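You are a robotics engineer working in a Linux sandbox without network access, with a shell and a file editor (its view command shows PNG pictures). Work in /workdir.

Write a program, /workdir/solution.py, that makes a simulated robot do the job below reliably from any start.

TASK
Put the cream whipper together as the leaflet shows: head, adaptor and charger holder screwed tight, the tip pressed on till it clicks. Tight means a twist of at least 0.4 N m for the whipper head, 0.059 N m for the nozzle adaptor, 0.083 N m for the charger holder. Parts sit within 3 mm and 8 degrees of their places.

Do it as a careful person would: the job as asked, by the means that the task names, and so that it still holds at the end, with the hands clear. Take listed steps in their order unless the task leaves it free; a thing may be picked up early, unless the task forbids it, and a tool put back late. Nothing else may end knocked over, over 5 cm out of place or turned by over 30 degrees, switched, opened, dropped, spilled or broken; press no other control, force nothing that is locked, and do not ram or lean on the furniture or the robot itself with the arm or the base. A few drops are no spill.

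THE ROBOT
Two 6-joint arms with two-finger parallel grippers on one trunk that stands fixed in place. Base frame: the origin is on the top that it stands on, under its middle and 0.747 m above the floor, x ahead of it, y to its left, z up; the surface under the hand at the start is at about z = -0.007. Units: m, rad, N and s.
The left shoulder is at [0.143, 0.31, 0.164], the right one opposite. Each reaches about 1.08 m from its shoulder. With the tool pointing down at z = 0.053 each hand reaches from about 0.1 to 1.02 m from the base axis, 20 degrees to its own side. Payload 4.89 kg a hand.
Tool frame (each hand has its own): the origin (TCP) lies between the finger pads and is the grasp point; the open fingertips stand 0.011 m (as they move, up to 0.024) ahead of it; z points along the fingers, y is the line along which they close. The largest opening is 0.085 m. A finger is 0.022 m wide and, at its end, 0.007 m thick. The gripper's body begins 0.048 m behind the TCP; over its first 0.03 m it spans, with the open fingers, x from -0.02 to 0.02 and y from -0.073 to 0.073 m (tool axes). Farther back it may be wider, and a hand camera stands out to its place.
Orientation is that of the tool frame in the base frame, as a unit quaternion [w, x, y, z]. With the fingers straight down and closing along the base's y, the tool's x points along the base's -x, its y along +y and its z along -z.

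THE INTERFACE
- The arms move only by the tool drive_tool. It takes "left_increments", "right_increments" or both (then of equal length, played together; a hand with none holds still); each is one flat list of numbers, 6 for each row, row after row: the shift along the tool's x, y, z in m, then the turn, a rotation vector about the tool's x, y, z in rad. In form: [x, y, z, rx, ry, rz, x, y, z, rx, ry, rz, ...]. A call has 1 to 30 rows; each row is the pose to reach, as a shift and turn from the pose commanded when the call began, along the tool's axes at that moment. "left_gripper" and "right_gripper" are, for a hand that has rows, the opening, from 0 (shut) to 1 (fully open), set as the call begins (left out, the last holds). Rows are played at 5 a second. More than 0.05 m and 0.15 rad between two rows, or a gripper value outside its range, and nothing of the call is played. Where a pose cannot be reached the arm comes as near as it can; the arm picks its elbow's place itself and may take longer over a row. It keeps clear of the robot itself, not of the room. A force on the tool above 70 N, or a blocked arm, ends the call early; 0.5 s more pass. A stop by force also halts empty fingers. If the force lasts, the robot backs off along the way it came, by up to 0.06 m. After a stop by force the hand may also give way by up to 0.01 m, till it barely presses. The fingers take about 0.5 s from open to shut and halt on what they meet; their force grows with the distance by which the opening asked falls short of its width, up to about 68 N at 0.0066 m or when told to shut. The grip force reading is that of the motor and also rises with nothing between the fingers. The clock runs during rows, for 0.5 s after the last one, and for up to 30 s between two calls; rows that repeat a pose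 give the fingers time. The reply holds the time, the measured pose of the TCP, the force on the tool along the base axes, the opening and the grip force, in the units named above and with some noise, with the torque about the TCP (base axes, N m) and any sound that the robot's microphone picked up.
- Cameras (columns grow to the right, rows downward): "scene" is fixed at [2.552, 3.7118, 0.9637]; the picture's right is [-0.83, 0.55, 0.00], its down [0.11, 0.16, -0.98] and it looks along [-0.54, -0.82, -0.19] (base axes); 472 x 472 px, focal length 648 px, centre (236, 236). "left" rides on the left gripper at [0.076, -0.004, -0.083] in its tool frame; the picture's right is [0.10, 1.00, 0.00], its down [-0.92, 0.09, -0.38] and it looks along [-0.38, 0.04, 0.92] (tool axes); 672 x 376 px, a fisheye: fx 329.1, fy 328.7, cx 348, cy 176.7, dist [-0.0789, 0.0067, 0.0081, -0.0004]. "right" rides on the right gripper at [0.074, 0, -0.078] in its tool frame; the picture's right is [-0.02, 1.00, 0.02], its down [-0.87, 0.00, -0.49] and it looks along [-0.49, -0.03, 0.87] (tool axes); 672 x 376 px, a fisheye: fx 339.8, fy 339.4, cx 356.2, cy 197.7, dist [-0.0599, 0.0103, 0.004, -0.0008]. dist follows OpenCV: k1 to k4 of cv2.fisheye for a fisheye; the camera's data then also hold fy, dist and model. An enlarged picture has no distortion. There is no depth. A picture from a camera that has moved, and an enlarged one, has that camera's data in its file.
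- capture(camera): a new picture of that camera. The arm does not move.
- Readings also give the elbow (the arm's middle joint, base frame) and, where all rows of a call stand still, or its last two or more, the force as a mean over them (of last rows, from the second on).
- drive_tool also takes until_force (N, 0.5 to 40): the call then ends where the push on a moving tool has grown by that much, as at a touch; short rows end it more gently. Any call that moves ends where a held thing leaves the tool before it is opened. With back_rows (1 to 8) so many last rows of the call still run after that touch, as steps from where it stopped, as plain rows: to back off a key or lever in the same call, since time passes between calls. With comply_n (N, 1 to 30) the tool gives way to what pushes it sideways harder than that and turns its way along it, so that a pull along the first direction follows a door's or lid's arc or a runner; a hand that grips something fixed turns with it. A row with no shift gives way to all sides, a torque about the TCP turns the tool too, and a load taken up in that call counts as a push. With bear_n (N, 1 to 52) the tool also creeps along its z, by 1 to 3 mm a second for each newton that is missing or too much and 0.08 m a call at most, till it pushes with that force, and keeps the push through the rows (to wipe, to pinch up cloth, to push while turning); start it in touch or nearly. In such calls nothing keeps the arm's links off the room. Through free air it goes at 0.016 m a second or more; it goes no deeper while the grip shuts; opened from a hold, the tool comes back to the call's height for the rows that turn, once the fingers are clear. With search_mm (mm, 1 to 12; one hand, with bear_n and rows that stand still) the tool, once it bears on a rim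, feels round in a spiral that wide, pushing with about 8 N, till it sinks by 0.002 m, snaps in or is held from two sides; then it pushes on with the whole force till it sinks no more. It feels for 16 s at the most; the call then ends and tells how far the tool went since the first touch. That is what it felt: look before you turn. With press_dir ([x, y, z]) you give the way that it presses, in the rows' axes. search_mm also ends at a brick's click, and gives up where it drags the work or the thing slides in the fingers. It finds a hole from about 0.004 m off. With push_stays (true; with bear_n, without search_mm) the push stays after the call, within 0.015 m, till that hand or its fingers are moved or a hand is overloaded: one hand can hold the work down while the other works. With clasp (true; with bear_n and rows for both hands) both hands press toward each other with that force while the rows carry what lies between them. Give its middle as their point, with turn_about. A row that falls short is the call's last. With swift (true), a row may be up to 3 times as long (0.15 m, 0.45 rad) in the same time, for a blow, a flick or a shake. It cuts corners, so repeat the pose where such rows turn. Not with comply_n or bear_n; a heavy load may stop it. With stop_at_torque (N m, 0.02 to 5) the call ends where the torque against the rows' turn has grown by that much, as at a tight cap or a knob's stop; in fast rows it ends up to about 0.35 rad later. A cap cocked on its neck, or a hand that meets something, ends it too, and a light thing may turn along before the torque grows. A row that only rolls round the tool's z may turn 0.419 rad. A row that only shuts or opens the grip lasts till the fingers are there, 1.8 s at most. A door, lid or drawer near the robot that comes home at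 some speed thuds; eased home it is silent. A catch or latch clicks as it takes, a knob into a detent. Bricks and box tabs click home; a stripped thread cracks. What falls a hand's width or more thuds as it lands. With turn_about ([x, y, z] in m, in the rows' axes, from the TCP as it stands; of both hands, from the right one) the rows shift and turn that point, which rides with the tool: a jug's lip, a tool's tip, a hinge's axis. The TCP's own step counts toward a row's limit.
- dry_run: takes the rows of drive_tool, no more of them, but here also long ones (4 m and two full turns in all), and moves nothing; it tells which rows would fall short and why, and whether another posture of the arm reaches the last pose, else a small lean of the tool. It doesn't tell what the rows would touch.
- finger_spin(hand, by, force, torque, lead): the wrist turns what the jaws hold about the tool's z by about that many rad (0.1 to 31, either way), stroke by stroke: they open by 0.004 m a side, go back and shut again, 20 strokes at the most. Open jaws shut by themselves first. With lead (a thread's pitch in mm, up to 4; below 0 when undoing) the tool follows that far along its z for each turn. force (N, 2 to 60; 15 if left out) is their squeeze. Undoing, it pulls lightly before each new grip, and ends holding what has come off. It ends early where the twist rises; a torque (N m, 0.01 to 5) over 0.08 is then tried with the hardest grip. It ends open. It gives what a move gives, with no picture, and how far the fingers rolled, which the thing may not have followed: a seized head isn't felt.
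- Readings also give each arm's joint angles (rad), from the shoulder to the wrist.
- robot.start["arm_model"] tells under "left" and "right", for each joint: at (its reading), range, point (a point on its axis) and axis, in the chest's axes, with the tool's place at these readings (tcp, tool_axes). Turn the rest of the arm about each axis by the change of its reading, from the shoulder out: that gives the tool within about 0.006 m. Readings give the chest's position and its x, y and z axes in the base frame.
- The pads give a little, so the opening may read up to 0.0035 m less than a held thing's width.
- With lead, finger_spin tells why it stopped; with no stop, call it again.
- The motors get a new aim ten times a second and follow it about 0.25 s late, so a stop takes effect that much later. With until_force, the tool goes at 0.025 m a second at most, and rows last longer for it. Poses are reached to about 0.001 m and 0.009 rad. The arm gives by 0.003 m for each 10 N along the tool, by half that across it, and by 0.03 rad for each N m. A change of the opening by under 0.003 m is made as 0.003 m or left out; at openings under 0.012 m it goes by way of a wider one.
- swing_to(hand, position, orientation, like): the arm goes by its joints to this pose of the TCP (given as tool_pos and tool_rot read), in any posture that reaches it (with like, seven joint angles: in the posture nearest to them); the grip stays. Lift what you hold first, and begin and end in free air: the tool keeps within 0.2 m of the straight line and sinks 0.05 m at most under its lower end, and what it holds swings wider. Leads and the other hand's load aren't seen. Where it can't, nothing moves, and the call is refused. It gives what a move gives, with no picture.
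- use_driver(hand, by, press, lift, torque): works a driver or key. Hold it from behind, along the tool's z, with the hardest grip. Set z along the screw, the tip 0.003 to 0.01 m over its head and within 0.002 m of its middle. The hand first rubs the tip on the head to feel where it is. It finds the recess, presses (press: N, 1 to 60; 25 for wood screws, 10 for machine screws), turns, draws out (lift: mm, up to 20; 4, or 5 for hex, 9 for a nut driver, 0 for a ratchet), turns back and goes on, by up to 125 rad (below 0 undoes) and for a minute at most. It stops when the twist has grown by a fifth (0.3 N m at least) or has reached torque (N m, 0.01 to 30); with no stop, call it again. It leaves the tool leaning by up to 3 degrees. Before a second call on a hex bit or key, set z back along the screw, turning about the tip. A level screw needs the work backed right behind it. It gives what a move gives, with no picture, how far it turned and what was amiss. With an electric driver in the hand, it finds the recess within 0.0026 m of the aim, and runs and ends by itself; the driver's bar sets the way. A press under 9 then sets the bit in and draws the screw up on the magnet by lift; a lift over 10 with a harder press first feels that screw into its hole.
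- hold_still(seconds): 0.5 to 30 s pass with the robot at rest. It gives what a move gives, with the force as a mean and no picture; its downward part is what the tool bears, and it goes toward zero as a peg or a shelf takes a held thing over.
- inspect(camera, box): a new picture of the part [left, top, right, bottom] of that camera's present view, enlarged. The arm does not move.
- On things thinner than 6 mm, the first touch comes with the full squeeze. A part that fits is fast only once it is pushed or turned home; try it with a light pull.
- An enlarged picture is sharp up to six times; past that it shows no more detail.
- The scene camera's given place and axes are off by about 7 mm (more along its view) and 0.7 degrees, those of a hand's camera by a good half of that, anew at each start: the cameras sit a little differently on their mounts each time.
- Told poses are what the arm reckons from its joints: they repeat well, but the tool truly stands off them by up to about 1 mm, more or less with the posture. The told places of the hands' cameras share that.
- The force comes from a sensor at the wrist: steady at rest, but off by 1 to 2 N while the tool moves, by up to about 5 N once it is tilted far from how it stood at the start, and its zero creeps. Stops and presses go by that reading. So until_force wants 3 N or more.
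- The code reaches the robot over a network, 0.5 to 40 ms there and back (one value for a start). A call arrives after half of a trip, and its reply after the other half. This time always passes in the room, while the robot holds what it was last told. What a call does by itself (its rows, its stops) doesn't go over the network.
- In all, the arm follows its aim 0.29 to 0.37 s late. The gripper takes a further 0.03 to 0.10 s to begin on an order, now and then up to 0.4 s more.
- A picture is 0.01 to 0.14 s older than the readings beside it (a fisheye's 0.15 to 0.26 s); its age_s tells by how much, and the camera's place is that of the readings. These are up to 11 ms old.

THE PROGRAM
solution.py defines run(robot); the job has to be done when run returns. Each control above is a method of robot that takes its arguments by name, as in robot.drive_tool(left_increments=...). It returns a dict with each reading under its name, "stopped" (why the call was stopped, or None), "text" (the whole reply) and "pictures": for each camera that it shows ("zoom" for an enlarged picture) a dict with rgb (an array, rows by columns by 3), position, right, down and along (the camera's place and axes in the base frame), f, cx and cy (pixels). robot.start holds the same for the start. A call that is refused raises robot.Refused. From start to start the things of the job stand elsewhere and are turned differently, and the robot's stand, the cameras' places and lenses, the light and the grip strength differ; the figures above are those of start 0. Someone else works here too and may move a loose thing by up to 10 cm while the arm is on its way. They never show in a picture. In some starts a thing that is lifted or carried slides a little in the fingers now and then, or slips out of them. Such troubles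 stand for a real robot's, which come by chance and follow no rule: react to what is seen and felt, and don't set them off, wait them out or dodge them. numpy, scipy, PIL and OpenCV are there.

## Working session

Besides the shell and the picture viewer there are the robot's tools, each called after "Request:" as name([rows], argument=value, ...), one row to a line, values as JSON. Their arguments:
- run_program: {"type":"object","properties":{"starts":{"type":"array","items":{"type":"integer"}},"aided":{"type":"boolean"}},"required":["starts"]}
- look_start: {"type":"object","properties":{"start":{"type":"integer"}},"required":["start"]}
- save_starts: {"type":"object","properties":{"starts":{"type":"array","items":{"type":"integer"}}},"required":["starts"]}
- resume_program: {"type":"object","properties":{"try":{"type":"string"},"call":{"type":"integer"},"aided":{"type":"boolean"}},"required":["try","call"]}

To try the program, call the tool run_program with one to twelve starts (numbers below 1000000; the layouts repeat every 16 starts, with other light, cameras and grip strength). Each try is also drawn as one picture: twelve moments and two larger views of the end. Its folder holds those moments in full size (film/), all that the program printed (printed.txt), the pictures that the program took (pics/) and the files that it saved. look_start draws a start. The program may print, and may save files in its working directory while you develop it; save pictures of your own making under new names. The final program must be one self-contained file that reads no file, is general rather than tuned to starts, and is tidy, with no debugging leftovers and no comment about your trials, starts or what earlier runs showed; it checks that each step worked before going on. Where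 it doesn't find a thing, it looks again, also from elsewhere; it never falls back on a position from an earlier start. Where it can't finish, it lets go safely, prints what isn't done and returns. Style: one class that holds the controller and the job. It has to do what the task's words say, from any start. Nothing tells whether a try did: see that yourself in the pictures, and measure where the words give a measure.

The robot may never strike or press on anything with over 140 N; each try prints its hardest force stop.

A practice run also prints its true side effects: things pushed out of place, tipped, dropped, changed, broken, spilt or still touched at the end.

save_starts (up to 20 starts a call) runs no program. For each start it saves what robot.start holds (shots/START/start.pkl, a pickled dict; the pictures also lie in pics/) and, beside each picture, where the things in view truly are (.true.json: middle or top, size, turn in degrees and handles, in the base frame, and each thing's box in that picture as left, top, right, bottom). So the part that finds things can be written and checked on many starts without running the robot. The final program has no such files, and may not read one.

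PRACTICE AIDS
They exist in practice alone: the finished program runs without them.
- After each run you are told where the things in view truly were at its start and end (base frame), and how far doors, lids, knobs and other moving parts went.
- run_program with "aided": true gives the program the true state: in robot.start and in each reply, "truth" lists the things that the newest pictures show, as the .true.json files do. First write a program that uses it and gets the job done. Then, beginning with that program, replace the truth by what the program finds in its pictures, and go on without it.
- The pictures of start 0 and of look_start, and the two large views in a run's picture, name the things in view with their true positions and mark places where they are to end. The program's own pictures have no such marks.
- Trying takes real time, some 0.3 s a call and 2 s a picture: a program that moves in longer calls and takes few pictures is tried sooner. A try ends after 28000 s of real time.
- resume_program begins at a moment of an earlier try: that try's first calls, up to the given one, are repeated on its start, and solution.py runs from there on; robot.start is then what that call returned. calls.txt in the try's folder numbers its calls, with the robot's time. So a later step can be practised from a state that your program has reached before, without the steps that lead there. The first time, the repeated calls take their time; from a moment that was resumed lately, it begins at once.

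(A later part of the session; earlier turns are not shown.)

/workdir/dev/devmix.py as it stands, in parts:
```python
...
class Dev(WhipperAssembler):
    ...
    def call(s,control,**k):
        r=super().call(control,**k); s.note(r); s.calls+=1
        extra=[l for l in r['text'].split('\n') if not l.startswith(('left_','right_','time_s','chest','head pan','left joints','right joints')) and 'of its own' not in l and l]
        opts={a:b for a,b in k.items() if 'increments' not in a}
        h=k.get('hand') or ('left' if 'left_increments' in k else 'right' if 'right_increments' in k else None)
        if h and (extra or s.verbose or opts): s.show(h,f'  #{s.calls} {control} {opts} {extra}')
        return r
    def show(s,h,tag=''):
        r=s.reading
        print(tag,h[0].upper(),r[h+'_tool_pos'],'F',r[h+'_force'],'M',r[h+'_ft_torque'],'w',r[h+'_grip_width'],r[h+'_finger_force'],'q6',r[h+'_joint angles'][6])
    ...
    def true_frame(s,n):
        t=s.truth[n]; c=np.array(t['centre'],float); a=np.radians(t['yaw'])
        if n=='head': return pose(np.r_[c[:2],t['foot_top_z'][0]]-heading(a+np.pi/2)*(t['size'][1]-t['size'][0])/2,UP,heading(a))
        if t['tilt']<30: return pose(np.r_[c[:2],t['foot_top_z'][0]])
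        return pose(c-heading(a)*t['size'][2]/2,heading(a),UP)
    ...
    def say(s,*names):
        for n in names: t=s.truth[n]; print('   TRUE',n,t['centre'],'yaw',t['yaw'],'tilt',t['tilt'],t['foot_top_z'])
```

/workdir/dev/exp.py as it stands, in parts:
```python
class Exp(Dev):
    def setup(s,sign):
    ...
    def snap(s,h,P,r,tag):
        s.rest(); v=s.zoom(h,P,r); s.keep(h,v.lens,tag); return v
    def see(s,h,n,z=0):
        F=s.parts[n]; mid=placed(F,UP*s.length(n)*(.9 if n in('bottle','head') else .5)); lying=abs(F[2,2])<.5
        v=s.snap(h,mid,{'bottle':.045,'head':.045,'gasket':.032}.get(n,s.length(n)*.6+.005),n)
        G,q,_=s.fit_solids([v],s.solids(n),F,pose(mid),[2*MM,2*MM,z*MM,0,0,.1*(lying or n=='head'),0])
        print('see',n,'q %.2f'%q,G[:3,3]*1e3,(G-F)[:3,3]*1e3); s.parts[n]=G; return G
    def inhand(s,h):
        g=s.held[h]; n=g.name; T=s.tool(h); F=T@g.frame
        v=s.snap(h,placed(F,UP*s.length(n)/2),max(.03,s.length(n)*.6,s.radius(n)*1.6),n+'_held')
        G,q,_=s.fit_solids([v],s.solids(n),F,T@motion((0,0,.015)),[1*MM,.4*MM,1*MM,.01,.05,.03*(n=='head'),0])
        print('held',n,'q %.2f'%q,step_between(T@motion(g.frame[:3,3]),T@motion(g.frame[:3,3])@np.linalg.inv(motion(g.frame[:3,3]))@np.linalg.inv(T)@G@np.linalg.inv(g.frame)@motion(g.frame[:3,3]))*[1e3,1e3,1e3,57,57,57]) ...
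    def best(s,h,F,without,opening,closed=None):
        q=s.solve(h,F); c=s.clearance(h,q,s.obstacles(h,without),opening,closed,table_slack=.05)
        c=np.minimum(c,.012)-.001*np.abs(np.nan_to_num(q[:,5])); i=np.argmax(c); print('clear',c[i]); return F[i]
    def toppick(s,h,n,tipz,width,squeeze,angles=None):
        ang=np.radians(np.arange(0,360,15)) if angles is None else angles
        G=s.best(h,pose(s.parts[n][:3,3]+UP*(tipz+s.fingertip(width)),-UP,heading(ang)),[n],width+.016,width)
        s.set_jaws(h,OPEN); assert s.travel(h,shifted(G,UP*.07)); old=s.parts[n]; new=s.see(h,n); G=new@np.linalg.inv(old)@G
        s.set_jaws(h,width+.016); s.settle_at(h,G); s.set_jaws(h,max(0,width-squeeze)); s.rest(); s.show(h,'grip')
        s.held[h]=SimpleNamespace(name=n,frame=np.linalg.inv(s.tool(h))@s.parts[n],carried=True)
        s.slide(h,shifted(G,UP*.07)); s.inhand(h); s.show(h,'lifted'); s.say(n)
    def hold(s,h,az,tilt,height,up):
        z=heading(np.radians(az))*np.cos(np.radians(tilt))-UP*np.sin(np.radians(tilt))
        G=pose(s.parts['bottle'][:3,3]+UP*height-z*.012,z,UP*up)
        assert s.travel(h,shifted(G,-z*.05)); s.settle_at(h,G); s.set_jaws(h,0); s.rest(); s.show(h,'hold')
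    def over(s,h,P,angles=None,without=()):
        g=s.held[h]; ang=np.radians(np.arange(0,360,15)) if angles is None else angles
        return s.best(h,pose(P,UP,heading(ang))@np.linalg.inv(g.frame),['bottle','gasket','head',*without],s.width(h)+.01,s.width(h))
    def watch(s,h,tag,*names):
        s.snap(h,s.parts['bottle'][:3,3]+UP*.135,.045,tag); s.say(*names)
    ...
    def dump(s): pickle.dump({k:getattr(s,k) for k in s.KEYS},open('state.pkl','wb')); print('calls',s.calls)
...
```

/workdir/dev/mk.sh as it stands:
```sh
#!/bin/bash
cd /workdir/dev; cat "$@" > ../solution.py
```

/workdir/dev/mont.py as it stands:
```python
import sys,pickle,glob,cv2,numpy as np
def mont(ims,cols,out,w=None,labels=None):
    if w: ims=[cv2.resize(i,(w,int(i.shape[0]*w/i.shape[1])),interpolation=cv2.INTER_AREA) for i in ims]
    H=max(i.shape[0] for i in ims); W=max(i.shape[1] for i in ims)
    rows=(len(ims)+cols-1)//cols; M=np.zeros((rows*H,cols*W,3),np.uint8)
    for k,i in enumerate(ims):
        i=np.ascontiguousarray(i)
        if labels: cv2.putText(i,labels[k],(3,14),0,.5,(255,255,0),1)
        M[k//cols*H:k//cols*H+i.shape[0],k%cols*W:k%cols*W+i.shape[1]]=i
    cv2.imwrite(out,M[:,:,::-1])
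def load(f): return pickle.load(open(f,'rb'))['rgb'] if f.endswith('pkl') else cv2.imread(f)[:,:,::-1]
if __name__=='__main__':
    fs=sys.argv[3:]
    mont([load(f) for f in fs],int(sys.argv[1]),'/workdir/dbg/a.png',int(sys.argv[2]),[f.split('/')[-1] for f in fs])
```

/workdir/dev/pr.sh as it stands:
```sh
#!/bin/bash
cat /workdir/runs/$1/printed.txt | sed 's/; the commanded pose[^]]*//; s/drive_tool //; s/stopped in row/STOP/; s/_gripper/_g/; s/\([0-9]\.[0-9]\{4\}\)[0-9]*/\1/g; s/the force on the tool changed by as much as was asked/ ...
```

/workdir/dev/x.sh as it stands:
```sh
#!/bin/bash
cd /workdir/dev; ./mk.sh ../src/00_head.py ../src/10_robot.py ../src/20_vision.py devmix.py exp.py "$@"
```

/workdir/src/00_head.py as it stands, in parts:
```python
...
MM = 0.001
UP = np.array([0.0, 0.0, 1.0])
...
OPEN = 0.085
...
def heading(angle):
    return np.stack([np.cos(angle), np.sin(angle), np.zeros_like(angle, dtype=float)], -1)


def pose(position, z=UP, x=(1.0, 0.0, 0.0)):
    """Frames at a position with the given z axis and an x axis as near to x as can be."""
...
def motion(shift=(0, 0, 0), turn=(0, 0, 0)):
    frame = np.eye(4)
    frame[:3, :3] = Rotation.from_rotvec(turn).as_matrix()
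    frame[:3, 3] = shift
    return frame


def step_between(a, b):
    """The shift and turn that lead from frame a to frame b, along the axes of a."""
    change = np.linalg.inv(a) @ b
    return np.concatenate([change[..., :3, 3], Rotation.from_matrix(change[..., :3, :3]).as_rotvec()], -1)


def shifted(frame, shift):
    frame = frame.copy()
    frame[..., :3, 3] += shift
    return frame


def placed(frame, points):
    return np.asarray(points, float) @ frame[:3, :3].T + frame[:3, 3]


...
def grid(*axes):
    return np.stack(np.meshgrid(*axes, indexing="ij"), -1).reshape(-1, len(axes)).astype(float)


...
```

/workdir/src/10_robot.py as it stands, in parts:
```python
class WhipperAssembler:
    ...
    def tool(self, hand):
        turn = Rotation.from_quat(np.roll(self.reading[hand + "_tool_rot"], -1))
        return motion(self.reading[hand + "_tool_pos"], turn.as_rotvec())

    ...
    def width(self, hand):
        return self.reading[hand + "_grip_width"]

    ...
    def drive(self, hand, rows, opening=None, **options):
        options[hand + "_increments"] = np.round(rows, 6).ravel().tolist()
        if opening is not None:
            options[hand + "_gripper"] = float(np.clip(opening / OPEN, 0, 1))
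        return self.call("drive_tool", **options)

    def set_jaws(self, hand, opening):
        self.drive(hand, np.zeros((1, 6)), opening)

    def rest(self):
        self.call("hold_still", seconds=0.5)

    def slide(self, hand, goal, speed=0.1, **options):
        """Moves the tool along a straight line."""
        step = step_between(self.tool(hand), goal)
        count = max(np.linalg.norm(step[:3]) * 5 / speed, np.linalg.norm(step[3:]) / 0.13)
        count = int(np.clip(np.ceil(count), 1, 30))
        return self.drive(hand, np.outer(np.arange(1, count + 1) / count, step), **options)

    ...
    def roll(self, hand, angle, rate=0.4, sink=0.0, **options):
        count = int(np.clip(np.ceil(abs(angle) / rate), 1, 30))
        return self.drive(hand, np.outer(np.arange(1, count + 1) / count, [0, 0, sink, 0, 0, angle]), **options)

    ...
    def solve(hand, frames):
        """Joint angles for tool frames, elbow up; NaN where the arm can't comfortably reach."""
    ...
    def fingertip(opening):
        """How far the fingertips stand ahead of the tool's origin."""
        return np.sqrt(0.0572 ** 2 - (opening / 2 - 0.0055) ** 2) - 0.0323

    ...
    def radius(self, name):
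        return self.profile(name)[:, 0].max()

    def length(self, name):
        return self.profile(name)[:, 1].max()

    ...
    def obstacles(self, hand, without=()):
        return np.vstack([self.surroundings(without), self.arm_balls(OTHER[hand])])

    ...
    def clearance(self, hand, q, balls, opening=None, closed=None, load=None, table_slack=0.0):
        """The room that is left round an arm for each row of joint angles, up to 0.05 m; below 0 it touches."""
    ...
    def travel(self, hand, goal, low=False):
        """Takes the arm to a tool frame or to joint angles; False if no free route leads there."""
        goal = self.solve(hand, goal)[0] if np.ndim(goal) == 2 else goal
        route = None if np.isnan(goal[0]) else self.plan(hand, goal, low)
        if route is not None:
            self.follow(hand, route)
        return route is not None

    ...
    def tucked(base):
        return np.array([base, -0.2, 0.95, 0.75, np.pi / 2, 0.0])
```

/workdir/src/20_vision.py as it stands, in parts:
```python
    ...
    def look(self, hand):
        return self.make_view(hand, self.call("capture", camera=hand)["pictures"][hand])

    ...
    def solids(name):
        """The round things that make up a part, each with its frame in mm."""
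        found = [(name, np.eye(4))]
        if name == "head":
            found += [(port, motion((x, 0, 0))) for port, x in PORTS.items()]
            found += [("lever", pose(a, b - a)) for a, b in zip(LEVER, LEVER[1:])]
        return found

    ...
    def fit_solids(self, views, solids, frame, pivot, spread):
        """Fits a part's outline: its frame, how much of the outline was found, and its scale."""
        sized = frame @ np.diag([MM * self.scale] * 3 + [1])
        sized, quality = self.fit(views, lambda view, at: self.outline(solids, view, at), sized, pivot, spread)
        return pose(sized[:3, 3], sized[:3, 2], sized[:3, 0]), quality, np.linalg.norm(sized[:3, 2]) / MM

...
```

Request:
resume_program(try="011_start2", call=47, aided=true)

```text
start 2: the program ran to its end; ended at 82 s after 23 calls; force stops 0; side effects: whipper bottle is still touched; whipper gasket is still touched; picture: runs/012_start2/film.png
truly, at the start (base frame, m): whipper bottle middle [0.174, -0.05, 0.055], turned 169.0 degrees; head gasket middle [0.218, 0.086, -0.001], turned 171.0 degrees; valve piston middle [0.472, 0.073, 0.005], turned -18.0 degrees; gas charger middle [0.291, 0.095, 0.024], turned -32.0 degrees; whipper head middle [0.392, 0.113, 0.014], turned -67.0 degrees; nozzle adaptor middle [0.106, 0.025, 0.003], turned -166.0 degrees; charger holder middle [0.251, 0.317, 0.006], turned 2.0 degrees; piping tip middle [0.243, -0.054, 0.002], turned 50.0 degrees; leaflet middle [0.616, 0.045, 0.135], turned -85.0 degrees; grey drying board middle [0.341, -0.067, 0.001], turned -56.0 degrees
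truly, at the end (base frame, m): whipper bottle middle [0.174, -0.05, 0.055], turned 169.0 degrees; head gasket middle [0.154, -0.059, 0.162], turned 148.0 degrees; valve piston middle [0.472, 0.073, 0.005], turned -18.0 degrees; gas charger middle [0.291, 0.095, 0.024], turned -32.0 degrees; whipper head middle [0.392, 0.113, 0.014], turned -67.0 degrees; nozzle adaptor middle [0.106, 0.025, 0.003], turned -166.0 degrees; charger holder middle [0.251, 0.317, 0.006], turned 2.0 degrees; piping tip middle [0.243, -0.054, 0.002], turned 50.0 degrees; grey drying board middle [0.341, -0.067, 0.001], turned -56.0 degrees; leaflet middle [0.616, 0.045, 0.135], turned -85.0 degrees
  #3 drive_tool {'bear_n': 10, 'search_mm': 3} ['the left tool went since the first touch: [0.0013, 0.0024, -0.003]'] L [0.1889, -0.0406, 0.1404] F [-1.7, 3.7, 7.9] M [0.01, 0.17, -0.31] w 0.0126 54.7 q6 -0.04
65.8
   TRUE gasket [0.174, -0.049, 0.117] yaw 157.0 tilt 2 [0.111, 0.123]
  #6 drive_tool {'left_gripper': 0.22941176470588234} [] L [0.1889, -0.0404, 0.1405] F [1.5, 0.6, -1.0] M [0.02, -0.06, -0.02] w 0.0192 0.1 q6 -0.035
   TRUE gasket [0.173, -0.05, 0.118] yaw 158.0 tilt 1 [0.113, 0.123]
  #9 drive_tool {} [] L [0.1888, -0.0411, 0.1674] F [-0.1, 0.1, 0.2] M [-0.02, -0.02, -0.02] w 0.0192 0.1 q6 -0.044
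   TRUE gasket [0.171, -0.051, 0.144] yaw 157.0 tilt 3 [0.138, 0.15]
   TRUE gasket [0.171, -0.051, 0.144] yaw 157.0 tilt 3 [0.138, 0.151]
   TRUE bottle [0.174, -0.049, 0.055] yaw 169.0 tilt 0 [-0.006, 0.116]
  #14 drive_tool {'left_gripper': 0.3529411764705882} [] L [0.1889, -0.0412, 0.1672] F [0.0, 0.3, 0.2] M [-0.05, -0.01, -0.02] w 0.03 0.0 q6 -0.044
  #15 drive_tool {} [] L [0.1738, -0.0503, 0.1527] F [0.2, 0.5, 0.3] M [-0.08, 0.01, 0.01] w 0.03 0.1 q6 0.0
  #16 drive_tool {'bear_n': 20} [] L [0.1734, -0.0514, 0.1399] F [-1.8, -0.8, 9.9] M [-0.17, 0.0, -0.06] w 0.0307 1.8 q6 -0.005
   TRUE gasket [0.158, -0.059, 0.124] yaw 151.0 tilt 27 [0.106, 0.143]
  #19 drive_tool {} [] L [0.174, -0.0499, 0.1785] F [0.0, 0.0, -0.3] M [0.0, 0.01, -0.03] w 0.03 0.1 q6 -0.002
   TRUE gasket [0.154, -0.059, 0.162] yaw 148.0 tilt 37 [0.14, 0.184]
   TRUE gasket [0.154, -0.059, 0.162] yaw 148.0 tilt 37 [0.14, 0.184]
   TRUE bottle [0.174, -0.05, 0.055] yaw 169.0 tilt 0 [-0.006, 0.116]
calls 23
```

```bash
cd /workdir/dev && cat > e10.py <<'E'
def run(robot):
    d=Exp(robot); d.setup({'holder':1,'adaptor':-1,'tip':-1}); W,H='left','right'
    print(d.travel(H,d.tucked(.3))); rng=np.random.default_rng(0)
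    f=lambda e:'(%5.1f%5.1f%5.1f)'%tuple(e*1e3)
    for k in range(10):
        G=pose(np.array([.25,0,.2])+rng.normal(size=3)*[.02,.05,0],-UP,heading(rng.uniform(2,4))); d.travel(W,shifted(G,UP*.02)); d.slide(W,G)
        out=[f((d.tool(W)-G)[:3,3])]; d.rest(); out.append(f((d.tool(W)-G)[:3,3])+'|')
        for j in range(3):
            T=d.tool(W); d.drive(W,[np.r_[(G-T)[:3,3]@T[:3,:3],0,0,0]]*2); out.append(f((d.tool(W)-G)[:3,3]))
        out.append('|')
        for j in range(3):
            G=shifted(G,-UP*.002); d.drive(W,[[0,0,.002,0,0,0]]*2); out.append(f((d.tool(W)-G)[:3,3]))
        print(''.join(out),(step_between(d.tool(W),G)[3:]*1e3).round())
    n='gasket'; d.show=lambda *a:None
    for kind,w,tipz in (('o',.028,.004),('o',.022,.004),('o',0,.004),('c',.5,.004),('c',.75,.004),('o',.028,.0055),('o',.034,.002),('o',.036,.004),('o',.036,.004)):
        G=d.best(W,pose(d.parts[n][:3,3]+UP*.03,-UP,heading(np.radians(np.arange(0,360,15)))),[n],.06,.04)
        d.set_jaws(W,.06); assert d.travel(W,shifted(G,UP*.05),low=True); d.look(W); d.parts[n]=d.true_frame(n); P=d.see(W,n)[:3,3]
        if kind=='o':
            G=pose(P+UP*(tipz+d.fingertip(w)),-UP,G[:3,0]); op=.056
        else:
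            R=pose(P+G[:3,1]*.0177+UP*tipz,-UP,G[:3,0])@motion(turn=(0,w,0)); G=R@motion((.011,0,-d.fingertip(.009))); op=.018; w=0
        d.set_jaws(W,op); d.slide(W,shifted(G,UP*.015)); d.slide(W,G,.03); d.set_jaws(W,w); d.snap(W,P,.035,kind); print(kind,w,tipz,d.width(W),d.reading['left_finger_force']); d.say(n)
        d.slide(W,shifted(G,UP*.015)); d.slide(W,shifted(G,[0,.03,.015]),.2); d.slide(W,shifted(G,UP*.015),.2); d.call('hold_still',seconds=5); d.snap(W,P+UP*.015,.035,kind); d.say(n)
        d.slide(W,shifted(G,UP*.001)); d.set_jaws(W,op); d.slide(W,shifted(G,UP*.03)); d.look(W); d.say(n)
E
./x.sh e10.py
```

```text
(no output)
```

Request:
run_program(starts=[2], aided=true)

```text
start 2: the program ran to its end; ended at 317 s after 292 calls; force stops 1, the hardest at 70 N; side effects: none; picture: runs/013_start2/film.png
truly, at the start (base frame, m): whipper bottle middle [0.174, -0.05, 0.055], turned 169.0 degrees; head gasket middle [0.218, 0.086, -0.001], turned 171.0 degrees; valve piston middle [0.472, 0.073, 0.005], turned -18.0 degrees; gas charger middle [0.291, 0.095, 0.024], turned -32.0 degrees; whipper head middle [0.392, 0.113, 0.014], turned -67.0 degrees; nozzle adaptor middle [0.106, 0.025, 0.003], turned -166.0 degrees; charger holder middle [0.251, 0.317, 0.006], turned 2.0 degrees; piping tip middle [0.243, -0.054, 0.002], turned 50.0 degrees; leaflet middle [0.616, 0.045, 0.135], turned -85.0 degrees; grey drying board middle [0.341, -0.067, 0.001], turned -56.0 degrees
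truly, at the end (base frame, m): whipper bottle middle [0.174, -0.05, 0.055], turned 169.0 degrees; head gasket middle [0.222, 0.092, -0.001], turned -180.0 degrees; gas charger middle [0.306, 0.081, 0.002], turned 47.0 degrees; whipper head middle [0.392, 0.113, 0.014], turned -67.0 degrees; nozzle adaptor middle [0.106, 0.025, 0.003], turned -166.0 degrees; charger holder middle [0.251, 0.317, 0.006], turned 2.0 degrees; piping tip middle [0.243, -0.054, 0.002], turned 50.0 degrees; grey drying board middle [0.341, -0.067, 0.001], turned -56.0 degrees; leaflet middle [0.616, 0.045, 0.135], turned -85.0 degrees
0 [-0.006, 0.003]
   TRUE gasket [0.218, 0.086, 0.013] yaw 174.0 tilt 0 [0.008, 0.018]
   TRUE gasket [0.218, 0.086, -0.001] yaw 174.0 tilt 0 [-0.006, 0.003]
clear 0.011972171134986949
see gasket q 0.76 [218.5203  85.9501  -6.    ] [ 0.5203 -0.0499  0.    ]
o 0 0.004 0.0196 54.3
   TRUE gasket [0.218, 0.086, -0.001] yaw 178.0 tilt 0 [-0.006, 0.003]
   TRUE gasket [0.217, 0.087, 0.013] yaw 178.0 tilt 0 [0.008, 0.017]
   TRUE gasket [0.218, 0.086, -0.001] yaw 178.0 tilt 0 [-0.006, 0.003]
clear 0.01197147962786967
see gasket q 0.79 [218.0577  86.0829  -6.    ] [0.0577 0.0829 0.    ]
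c 0 0.004 0.007 54.7
   TRUE gasket [0.218, 0.086, -0.001] yaw 178.0 tilt 2 [-0.007, 0.005]
   TRUE gasket [0.217, 0.087, 0.013] yaw 178.0 tilt 2 [0.008, 0.019]
   TRUE gasket [0.218, 0.087, -0.001] yaw 179.0 tilt 0 [-0.006, 0.003]
clear 0.011972121948153197
see gasket q 0.79 [218.2415  86.1372  -6.    ] [ 0.2415 -0.8628  0.    ]
c 0 0.004 0.007 54.7
   TRUE gasket [0.218, 0.087, -0.001] yaw 179.0 tilt 2 [-0.007, 0.005]
   TRUE gasket [0.218, 0.086, 0.014] yaw 179.0 tilt 1 [0.008, 0.019]
   TRUE gasket [0.216, 0.083, -0.001] yaw 178.0 tilt 0 [-0.006, 0.003]
clear 0.011971640537540872
see gasket q 0.79 [216.1081  82.5257  -6.    ] [ 0.1081 -0.4743  0.    ]
o 0.028 0.0055 0.0281 0.4
   TRUE gasket [0.215, 0.083, -0.001] yaw 179.0 tilt 0 [-0.006, 0.003]
   TRUE gasket [0.215, 0.083, -0.001] yaw 179.0 tilt 0 [-0.006, 0.003]
   TRUE gasket [0.215, 0.083, -0.001] yaw 179.0 tilt 0 [-0.006, 0.003]
clear 0.011983460488944955
see gasket q 0.76 [215.2999  83.0934  -6.    ] [0.2999 0.0934 0.    ]
o 0.034 0.002 0.0344 0.8
   TRUE gasket [0.215, 0.084, -0.001] yaw 180.0 tilt 0 [-0.006, 0.003]
   TRUE gasket [0.212, 0.082, 0.008] yaw 180.0 tilt 5 [0.0, 0.015]
   TRUE gasket [0.22, 0.089, -0.001] yaw -180.0 tilt 0 [-0.006, 0.003]
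clear 0.011983905707388737
see gasket q 0.76 [220.3312  88.3417  -6.    ] [ 0.3312 -0.6583  0.    ]
o 0.036 0.004 0.0366 2.1
   TRUE gasket [0.22, 0.088, -0.001] yaw 180.0 tilt 0 [-0.006, 0.003]
   TRUE gasket [0.222, 0.092, -0.001] yaw -180.0 tilt 0 [-0.006, 0.003]
   TRUE gasket [0.222, 0.092, -0.001] yaw -180.0 tilt 0 [-0.006, 0.003]
clear 0.011962803579868807
see gasket q 0.77 [222.5017  91.3832  -6.    ] [ 0.5017 -0.6168  0.    ]
o 0.036 0.004 0.0363 1.5
   TRUE gasket [0.222, 0.091, -0.001] yaw 180.0 tilt 0 [-0.006, 0.003]
   TRUE gasket [0.222, 0.092, -0.001] yaw -180.0 tilt 0 [-0.006, 0.003]
   TRUE gasket [0.222, 0.092, -0.001] yaw -180.0 tilt 0 [-0.006, 0.003]
```

```bash
cd /workdir/dev && ./pr.sh 013_start2 180 | sed -n 6,35p; python3 mont.py 6 280 ../runs/013_start2/p*_[oc].pkl
```

```text
(  0.6  0.3 -0.4)(  0.4  0.4 -0.2)|(  0.4  0.4 -0.2)( -0.4 -1.0 -0.2)(  0.1  0.5  0.8)|(  0.1  0.6  0.7)(  0.1  0.5  0.8)(  0.1  0.5  0.7) [1. 2. 1.]
(  0.8  0.0  0.8)(  0.7 -0.1  0.7)|( -0.5 -0.3 -0.3)(  0.6 -0.1 -0.5)( -0.9  0.5  0.9)|( -0.9  0.4  0.6)( -0.9  0.5  0.5)( -0.9  0.6  0.4) [6. 1. 6.]
( -0.4  0.1 -0.1)( -0.3  0.1  0.1)|( -0.3  0.1  0.0)( -0.3  0.1  0.0)(  1.0 -0.5  0.2)|(  1.1 -0.5  0.1)(  0.8 -0.5  0.1)(  1.0 -0.5 -0.1) [1. 2. 0.]
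( -0.6  0.4  0.0)( -0.4  0.2 -0.1)|(  0.7  0.1  0.0)( -0.2 -0.3  0.2)( -0.1 -0.2  0.2)|( -0.1 -0.2  0.1)( -0.1 -0.2 -0.1)( -0.2  0.1 -0.1) [4. 0. 2.]
(  0.4 -0.4 -0.1)(  0.4 -0.4  0.0)|(  0.1  0.7  0.1)( -0.1 -0.3 -0.2)( -0.1 -0.3 -0.2)|( -0.1 -0.4 -0.2)( -0.2 -0.3  0.3)( -0.3 -0.3  0.0) [-2. -2. -3.]
( -0.1  0.1  0.2)( -0.2  0.1  0.3)|( -0.4  0.6 -0.6)( -0.0 -0.5  0.2)(  0.4  0.3  0.2)|(  0.8  0.4 -0.1)(  0.6  0.4  0.0)(  0.5  0.4 -0.3) [-2.  2. -3.]
(  0.0  0.1 -0.4)(  0.1 -0.0 -0.3)|(  0.1 -0.0 -0.3)( -0.1 -0.0  1.0)( -0.2  0.1 -0.1)|(  0.0  0.2 -0.4)(  0.0 -0.0 -0.4)( -0.1 -0.1 -0.3) [0. 4. 3.]
( -0.0  0.3 -0.1)( -0.0  0.3  0.0)|(  0.5 -1.0  0.2)( -0.0  0.1 -0.1)( -0.0  0.1 -0.1)|(  0.1  0.1  0.2)( -0.1  0.1 -0.1)(  0.2  0.1 -0.1) [-3. -4. -2.]
(  0.5  0.5 -0.6)(  0.4  0.4 -0.6)|( -0.2  0.2 -0.1)( -0.2  0.2 -0.2)( -0.2  0.2 -0.2)|( -0.0  0.1  0.7)( -0.1  0.1  0.6)( -0.2  0.3  0.8) [-1. -4. -1.]
(  0.4  0.5  0.1)(  0.4  0.4  0.3)|(  0.6 -0.0 -0.7)( -0.4 -0.6  0.6)( -0.0  0.6 -0.3)|( -0.1  0.2 -0.3)( -0.2  0.4 -0.4)( -0.1  0.4 -0.3) [0. 2. 1.]
clear 0.0119
see gasket q 0.70 [218.1084  85.6054  -6.    ] [ 0.1084 -0.3946  0.    ]
o 0.028 0.004 0.0289 1.8
   TRUE gasket [0.218,0.085,-0.001] yaw 172.0 tilt 0 [-0.006,0.003]
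   TRUE gasket [0.218,0.086,0.014] yaw 171.0 tilt 0 [0.009,0.018]
   TRUE gasket [0.218,0.086,-0.001] yaw 172.0 tilt 0 [-0.006,0.003]
clear 0.0119
see gasket q 0.79 [218.3777  85.7569  -6.    ] [ 0.3777 -0.2431  0.    ]
o 0.022 0.004 0.0218 7.3
   TRUE gasket [0.218,0.086,-0.001] yaw 174.0 tilt 0 [-0.006,0.003]
   TRUE gasket [0.218,0.086,0.013] yaw 174.0 tilt 0 [0.008,0.018]
   TRUE gasket [0.218,0.086,-0.001] yaw 174.0 tilt 0 [-0.006,0.003]
clear 0.0119
see gasket q 0.76 [218.5203  85.9501  -6.    ] [ 0.5203 -0.0499  0.    ]
o 0 0.004 0.0196 54.3
   TRUE gasket [0.218,0.086,-0.001] yaw 178.0 tilt 0 [-0.006,0.003]
   TRUE gasket [0.217,0.087,0.013] yaw 178.0 tilt 0 [0.008,0.017]
   TRUE gasket [0.218,0.086,-0.001] yaw 178.0 tilt 0 [-0.006,0.003]
clear 0.0119
see gasket q 0.79 [218.0577  86.0829  -6.    ] [0.0577 0.0829 0.    ]
```

View /workdir/dbg/a.png

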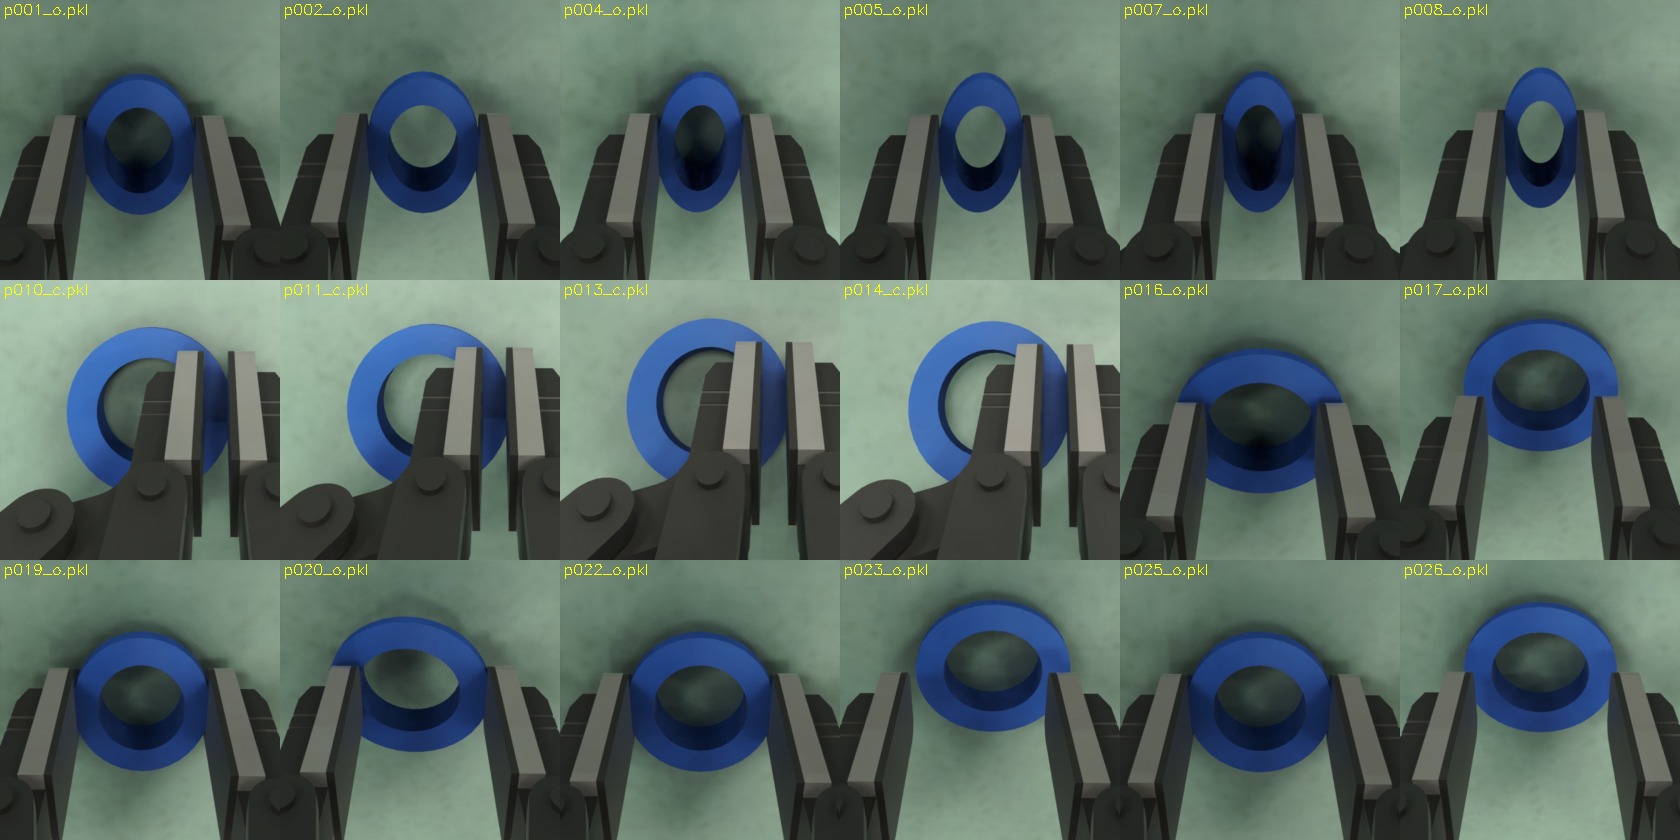

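```bash
cd /workdir/dev
cat >> exp.py <<'E'
    def align(s,h,G,tol=.0003):
        s.slide(h,G)
        for k in range(8):
            T=s.tool(h); e=(G-T)[:3,3]
            if np.linalg.norm(e[:2])<tol: break
            s.drive(h,[np.r_[e*[.7,.7,0]@T[:3,:3],0,0,0]]*2)
        print('align',k,e*1e3)
    def down(s,h,dist,speed=.01,**k):
        n=int(np.clip(np.ceil(abs(dist)*5/speed),1,30)); return s.drive(h,np.outer(np.arange(1,n+1)/n,np.r_[-dist*UP@s.tool(h)[:3,:3],0,0,0]),**k)
    def see2(s,h,n,height,z=0):
        P=s.parts[n][:3,3]+UP*height; ang=np.radians(np.arange(0,360,15)); F=pose(P,-UP,heading(ang)); c=s.clearance(h,s.solve(h,F),s.obstacles(h),OPEN)
        i=np.argmax(np.minimum(c,np.roll(c,12))); vs=[]; s.set_jaws(h,OPEN); F0=s.parts[n]
        mid=placed(F0,UP*s.length(n)*(.9 if n in('bottle','head') else .5))
        for j in (i,(i+12)%24):
            assert s.travel(h,F[j],low=True); vs.append(s.snap(h,mid,{'bottle':.045,'head':.04,'gasket':.032}.get(n,s.length(n)*.6+.005),n))
        G,q,sc=s.fit_solids(vs,s.solids(n),F0,pose(mid),[2*MM,2*MM,1.5*MM,0,0,.1*(n=='head'),0])
        print('see2',n,'q %.2f'%q,G[:3,3]*1e3,(G-F0)[:3,3]*1e3); s.parts[n]=G; return G
    def bottom(s,h): return (s.tool(h)@s.held[h].frame)[:3,3]
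    def standup(s,n,at):
        F=s.parts[n]; a=F[:3,2]; w=2*s.radius(n); best=None
        spots=grid(np.arange(.15,.45,.03),np.arange(-.1,.3,.03),[s.table])
        for h in ('left',):
          ob=s.obstacles(h,[n]); room=(np.linalg.norm(spots[:,None,:2]-ob[ob[:,2]<.2,:2],axis=2)-ob[ob[:,2]<.2,3]).min(1); sp=spots[np.argsort(-room)[:12]]
          for al,up in ((50,1),(58,1),(45,1),(35,-1),(30,-1)):
            z=-UP*np.cos(np.radians(al))-a*np.sin(np.radians(al)); G=pose(placed(F,UP*at)-z*(s.fingertip(w)-.004),z,UP*up)
            G=shifted(G,UP*max(0,s.table+.0015-placed(G,grid([-.011,.011],[0],[s.fingertip(w)]))[:,2].min()))
            c=s.clearance(h,s.solve(h,G),ob,w+.014,w,table_slack=.004)[0]
            if c<.002: continue
            g=grid(np.arange(len(sp)),np.radians(np.arange(0,360,20))); rel=np.linalg.inv(G)@F
            T=pose(sp[g[:,0].astype(int)],UP,heading(g[:,1]))@np.linalg.inv(rel); q=s.solve(h,T); c2=s.clearance(h,q,ob,w+.014,w,table_slack=.004)
            sc=np.minimum(c2,.01)-.001*np.abs(np.nan_to_num(q-s.solve(h,G))).max(1); i=np.argmax(sc)
            if best is None or sc[i]>best[0]: best=(sc[i],h,G,T[i]@rel,al,up)
        print('standup',n,best[0],best[4:]); _,h,G,goal=best[:4]
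        s.set_jaws(h,.06); assert s.travel(h,shifted(G,UP*.04)); G=s.see(h,n)@np.linalg.inv(F)@G
        s.set_jaws(h,w+.014); s.slide(h,G); s.set_jaws(h,0); s.held[h]=SimpleNamespace(name=n,frame=np.linalg.inv(s.tool(h))@s.parts[n],carried=True)
        s.slide(h,shifted(G,UP*.05)); s.inhand(h)
        assert s.travel(h,shifted(goal@np.linalg.inv(s.held[h].frame),UP*.02)); s.inhand(h); T=goal@np.linalg.inv(s.held[h].frame)
        s.slide(h,shifted(T,UP*.004)); s.down(h,.008,.005,until_force=3); print('bottom',s.bottom(h)); s.look(h); s.say(n)
        s.set_jaws(h,w+.014); s.held[h]=None; s.parts[n]=goal; s.slide(h,shifted(T,-T[:3,2]*.06)); s.look(h); s.say(n)
E
cat > e11.py <<'E'
def run(robot):
    d=Exp(robot); d.setup({'holder':1,'adaptor':-1,'tip':-1}); W,H='left','right'
    print(d.travel(H,d.tucked(.3)))
    d.see2(W,'bottle',.18)
    d.hold(H,110,0,.072,1); B=d.see2(W,'bottle',.18)[:3,3]; d.say('bottle')
    d.toppick(W,'gasket',.0055,.044,.044)
    G=d.over(W,B+UP*(.122-.0065)); assert d.travel(W,shifted(G,UP*.03)); d.verbose=True
    d.align(W,shifted(G,UP*.010)); d.watch(H,'g0','gasket')
    d.down(W,.012,until_force=4); print(d.bottom(W)); d.watch(H,'g1','gasket')
    d.set_jaws(W,.054); d.watch(H,'g2','gasket'); d.slide(W,shifted(G,UP*.03)); d.watch(H,'g2','gasket'); d.watch(W,'g3','gasket','bottle')
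    d.parts['gasket']=pose(B+UP*.1155); d.verbose=False; d.held[W]=None
    a=np.arctan2(*d.parts['head'][1::-1,0])
    d.toppick(W,'head',.006,.0542,.06,np.array([a+np.pi/2,a-np.pi/2]))
    G=d.over(W,B+UP*.125)@motion(turn=(0,0,-2.8)); assert d.travel(W,shifted(G,UP*.03)); d.inhand(W)
    G=pose(B+UP*.125,UP,(G@d.held[W].frame)[:3,0])@np.linalg.inv(d.held[W].frame)
    d.align(W,shifted(G,UP*.003)); d.watch(H,'h0','head')
    d.down(W,.02,until_force=5); print(d.bottom(W)); d.watch(H,'h1','head','gasket')
    for k in range(9):
        a=np.pi*(1.5 if k==0 else 1)
        stop=d.roll(W,a,.3 if k<4 else .1,sink=.0004*a,stop_at_torque=.3)['stopped']
        d.look(H); d.say('head')
        if stop: break
        T=d.tool(W); d.set_jaws(W,.068); d.slide(W,shifted(T,UP*.034)); d.roll(W,-np.pi); d.align(W,pose(np.r_[B[:2],T[2,3]],-UP,-T[:3,0]),.0005); d.set_jaws(W,0)
    d.verbose=True
    for k in range(12):
        d.drive(W,[[0,0,0,0,0,.015]]*3)
        if abs(d.reading['left_ft_torque'][2])>.6: break
    d.rest(); d.show(W); d.show(H); d.watch(H,'h2','head','bottle'); d.verbose=False
    d.parts['head']=d.tool(W)@d.held[W].frame; d.parts['head']=pose(d.parts['head'][:3,3],UP,d.parts['head'][:3,0]); d.held[W]=None
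    d.set_jaws(W,.068); d.slide(W,shifted(d.tool(W),UP*.06)); d.see2(W,'head',.09); d.say('head','gasket','bottle')
    d.dump()
E
./x.sh e11.py
```

```text
(no output)
```

Request:
run_program(starts=[2], aided=true)

```text
start 2: the program crashed; ended at 113 s after 91 calls; force stops 0; side effects: whipper bottle is still touched; picture: runs/014_start2/film.png
truly, at the start (base frame, m): whipper bottle middle [0.174, -0.05, 0.055], turned 169.0 degrees; head gasket middle [0.218, 0.086, -0.001], turned 171.0 degrees; valve piston middle [0.472, 0.073, 0.005], turned -18.0 degrees; gas charger middle [0.291, 0.095, 0.024], turned -32.0 degrees; whipper head middle [0.392, 0.113, 0.014], turned -67.0 degrees; nozzle adaptor middle [0.106, 0.025, 0.003], turned -166.0 degrees; charger holder middle [0.251, 0.317, 0.006], turned 2.0 degrees; piping tip middle [0.243, -0.054, 0.002], turned 50.0 degrees; leaflet middle [0.616, 0.045, 0.135], turned -85.0 degrees; grey drying board middle [0.341, -0.067, 0.001], turned -56.0 degrees
truly, at the end (base frame, m): whipper bottle middle [0.173, -0.05, 0.055], turned 169.0 degrees; head gasket middle [0.173, -0.05, 0.119], turned 157.0 degrees; valve piston middle [0.472, 0.073, 0.005], turned -18.0 degrees; gas charger middle [0.291, 0.095, 0.024], turned -32.0 degrees; whipper head middle [0.488, -0.032, 0.013], turned 163.0 degrees; nozzle adaptor middle [0.106, 0.025, 0.003], turned -166.0 degrees; charger holder middle [0.251, 0.317, 0.006], turned 2.0 degrees; piping tip middle [0.243, -0.054, 0.002], turned 50.0 degrees; grey drying board middle [0.341, -0.067, 0.001], turned -56.0 degrees; leaflet middle [0.616, 0.045, 0.135], turned -85.0 degrees
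 -0.01, -0.05] w 0.0204 55.2 q6 0.009
[ 0.1738 -0.0498  0.1146]
   TRUE gasket [0.174, -0.05, 0.119] yaw 158.0 tilt 1 [0.114, 0.125]
  #67 drive_tool {'left_gripper': 0.6352941176470588} [] L [0.1742, -0.0504, 0.1432] F [-0.1, -0.2, 0.3] M [0.04, -0.01, -0.02] w 0.054 0.0 q6 0.009
   TRUE gasket [0.173, -0.05, 0.119] yaw 157.0 tilt 1 [0.114, 0.125]
  #70 drive_tool {} [] L [0.1736, -0.0489, 0.1689] F [-0.2, 0.0, -0.2] M [0.0, -0.01, -0.03] w 0.054 0.1 q6 0.009
   TRUE gasket [0.173, -0.05, 0.119] yaw 157.0 tilt 1 [0.114, 0.125]
   TRUE gasket [0.173, -0.05, 0.119] yaw 157.0 tilt 1 [0.114, 0.125]
   TRUE bottle [0.173, -0.05, 0.055] yaw 169.0 tilt 0 [-0.006, 0.116]
clear 0.01113289496711515
  #75 drive_tool {'left_gripper': 1.0} [] L [0.1736, -0.0489, 0.1687] F [-0.1, -0.1, -0.4] M [0.01, 0.0, -0.03] w 0.0851 0.1 q6 0.017
see head q 0.47 [381.5921 108.7985  -6.    ] [0.1779 0.2919 0.    ]
  #79 drive_tool {'left_gripper': 0.8258823529411764} [] L [0.3819, 0.1065, 0.0898] F [0.1, 0.2, 0.2] M [-0.02, 0.01, 0.0] w 0.0699 0.0 q6 0.864
  #86 drive_tool {'left_gripper': 0.0} [] L [0.3818, 0.1086, 0.0209] F [-0.1, 0.3, 0.8] M [-0.01, -0.01, -0.01] w 0.0544 54.3 q6 0.867
grip L [0.3818, 0.1086, 0.0209] F [-0.2, 0.3, 0.3] M [-0.06, -0.04, -0.02] w 0.0544 54.0 q6 0.867
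held head q 0.49 [-0.6867 -0.177   0.98   -0.1102 -0.4387  0.4786]
lifted L [0.3816, 0.1087, 0.0908] F [0.3, 0.2, -1.2] M [-0.03, 0.05, -0.04] w 0.0544 54.3 q6 0.873
   TRUE head [0.392, 0.113, 0.083] yaw -67.0 tilt 0 [0.063, 0.103]
clear 0.011990710166087387
  #91 drive_tool {} ['heard: thud', 'stopped in row 7 (left hand): the held thing left the tool; the commanded pose is now the measured one'] L [0.3256, 0.0458, 0.1682] F [0.1, 0.6, 0.0] M [-0.07, 0.03, -0.01] w 0.0 41.3 q6 1.508
Traceback (most recent call last):
  File "solution.py", line 829, in run
    G=d.over(W,B+UP*.125)@motion(turn=(0,0,-2.8)); assert d.travel(W,shifted(G,UP*.03)); d.inhand(W)
                                                          ~~~~~~~~^^^^^^^^^^^^^^^^^^^^^
  File "solution.py", line 418, in travel
    self.follow(hand, route)
    ~~~~~~~~~~~^^^^^^^^^^^^^
  File "solution.py", line 189, in follow
    raise RuntimeError(f"the {hand} arm did not get through")
RuntimeError: the left arm did not get through
```

```bash
cd /workdir/dev && ./pr.sh 014_start2 150 | grep -v '^clear\|left_g.: 0.8\|left_g.: 1.0' | sed -n 6,66p; python3 mont.py 5 280 ../runs/014_start2/p*_{g?,h?,head}.pkl
```

```text
see2 bottle q 0.43 [174.1657 -50.1643  -5.1892] [ 0.1657 -0.1643  0.8108]
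  #31 {'right_g': 0.0} [] R [0.1776,-0.0613,0.0674] F [-0.4,0.2,-3.5] M [0.45,0.27,-0.07] w 0.0562 54.2 q6 0.014
hold R [0.1776,-0.0613,0.0674] F [-0.3,0.3,-3.7] M [0.46,0.27,-0.06] w 0.0562 54.2 q6 0.014
see2 bottle q 0.40 [173.3892 -49.3374  -5.0207] [-0.7765  0.8269  0.1686]
   TRUE bottle [0.173,-0.05,0.055] yaw 169.0 tilt 0 [-0.006,0.116]
see gasket q 0.77 [218.2818  85.465   -6.    ] [ 0.2818 -0.535   0.    ]
  #46 {'left_g': 0.7058} [] L [0.218,0.0865,0.0922] F [0.0,0.5,0.2] M [-0.06,0.0,0.0] w 0.0603 0.0 q6 -0.026
  #53 {'left_g': 0.0} [] L [0.2191,0.0849,0.0221] F [-0.4,0.6,3.5] M [0.04,0.03,-0.01] w 0.0204 54.4 q6 -0.021
grip L [0.2191,0.0849,0.0221] F [-0.8,0.4,3.9] M [0.05,-0.01,0.0] w 0.0204 55.1 q6 -0.021
held gasket q 0.09 [ 0.1291  0.0949  0.448  -0.0376  0.893  -0.    ]
lifted L [0.2183,0.0859,0.0916] F [0.3,0.5,-0.5] M [-0.08,0.05,-0.04] w 0.0204 54.5 q6 -0.037
   TRUE gasket [0.217,0.087,0.068] yaw 172.0 tilt 0 [0.063,0.073]
  #59 L [0.1731,-0.0493,0.15] F [-0.2,-0.1,0.8] M [0.01,-0.01,-0.01] w 0.0204 54.5 q6 0.009
  #60 L [0.1745,-0.0498,0.1492] F [0.1,0.1,-0.3] M [-0.02,0.02,-0.01] w 0.0204 54.2 q6 0.007
  #61 L [0.1739,-0.0501,0.1493] F [0.3,0.3,-0.3] M [-0.04,0.04,-0.01] w 0.0204 54.9 q6 0.009
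align 2 [-0.0943  0.2399 -0.2593]
   TRUE gasket [0.173,-0.05,0.126] yaw 158.0 tilt 1 [0.121,0.131]
  #64 {'until_force': 4} ["STOP 6: force] L [0.1742,-0.0504,0.1432] F [-0.1,0.9,1.9] M [-0.05,-0.01,-0.05] w 0.0204 55.2 q6 0.009
[ 0.1738 -0.0498  0.1146]
   TRUE gasket [0.174,-0.05,0.119] yaw 158.0 tilt 1 [0.114,0.125]
  #67 {'left_g': 0.6352} [] L [0.1742,-0.0504,0.1432] F [-0.1,-0.2,0.3] M [0.04,-0.01,-0.02] w 0.054 0.0 q6 0.009
   TRUE gasket [0.173,-0.05,0.119] yaw 157.0 tilt 1 [0.114,0.125]
  #70 L [0.1736,-0.0489,0.1689] F [-0.2,0.0,-0.2] M [0.0,-0.01,-0.03] w 0.054 0.1 q6 0.009
   TRUE gasket [0.173,-0.05,0.119] yaw 157.0 tilt 1 [0.114,0.125]
   TRUE gasket [0.173,-0.05,0.119] yaw 157.0 tilt 1 [0.114,0.125]
   TRUE bottle [0.173,-0.05,0.055] yaw 169.0 tilt 0 [-0.006,0.116]
see head q 0.47 [381.5921 108.7985  -6.    ] [0.1779 0.2919 0.    ]
  #86 {'left_g': 0.0} [] L [0.3818,0.1086,0.0209] F [-0.1,0.3,0.8] M [-0.01,-0.01,-0.01] w 0.0544 54.3 q6 0.867
grip L [0.3818,0.1086,0.0209] F [-0.2,0.3,0.3] M [-0.06,-0.04,-0.02] w 0.0544 54.0 q6 0.867
held head q 0.49 [-0.6867 -0.177   0.98   -0.1102 -0.4387  0.4786]
lifted L [0.3816,0.1087,0.0908] F [0.3,0.2,-1.2] M [-0.03,0.05,-0.04] w 0.0544 54.3 q6 0.873
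   TRUE head [0.392,0.113,0.083] yaw -67.0 tilt 0 [0.063,0.103]
  #91 {} ['heard: thud','STOP 7: the held thing left the tool] L [0.3256,0.0458,0.1682] F [0.1,0.6,0.0] M [-0.07,0.03,-0.01] w 0.0 41.3 q6 1.508
Traceback (most recent call last):
  File "solution.py",line 829,in run
    G=d.over(W,B+UP*.125)@motion(turn=(0,0,-2.8)); assert d.travel(W,shifted(G,UP*.03)); d.inhand(W)
                                                          ~~~~~~~~^^^^^^^^^^^^^^^^^^^^^
  File "solution.py",line 418,in travel
    self.follow(hand,route)
    ~~~~~~~~~~~^^^^^^^^^^^^^
  File "solution.py",line 189,in follow
    raise RuntimeError(f"the {hand} arm did not get through")
RuntimeError: the left arm did not get throughTraceback (most recent call last):
  File "/workdir/dev/mont.py", line 14, in <module>
    mont([load(f) for f in fs],int(sys.argv[1]),'/workdir/dbg/a.png',int(sys.argv[2]),[f.split('/')[-1] for f in fs])
          ~~~~^^^
  File "/workdir/dev/mont.py", line 11, in load
    def load(f): return pickle.load(open(f,'rb'))['rgb'] if f.endswith('pkl') else cv2.imread(f)[:,:,::-1]
                                    ~~~~^^^^^^^^
FileNotFoundError: [Errno 2] No such file or directory: '../runs/014_start2/p*_h?.pkl'
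```

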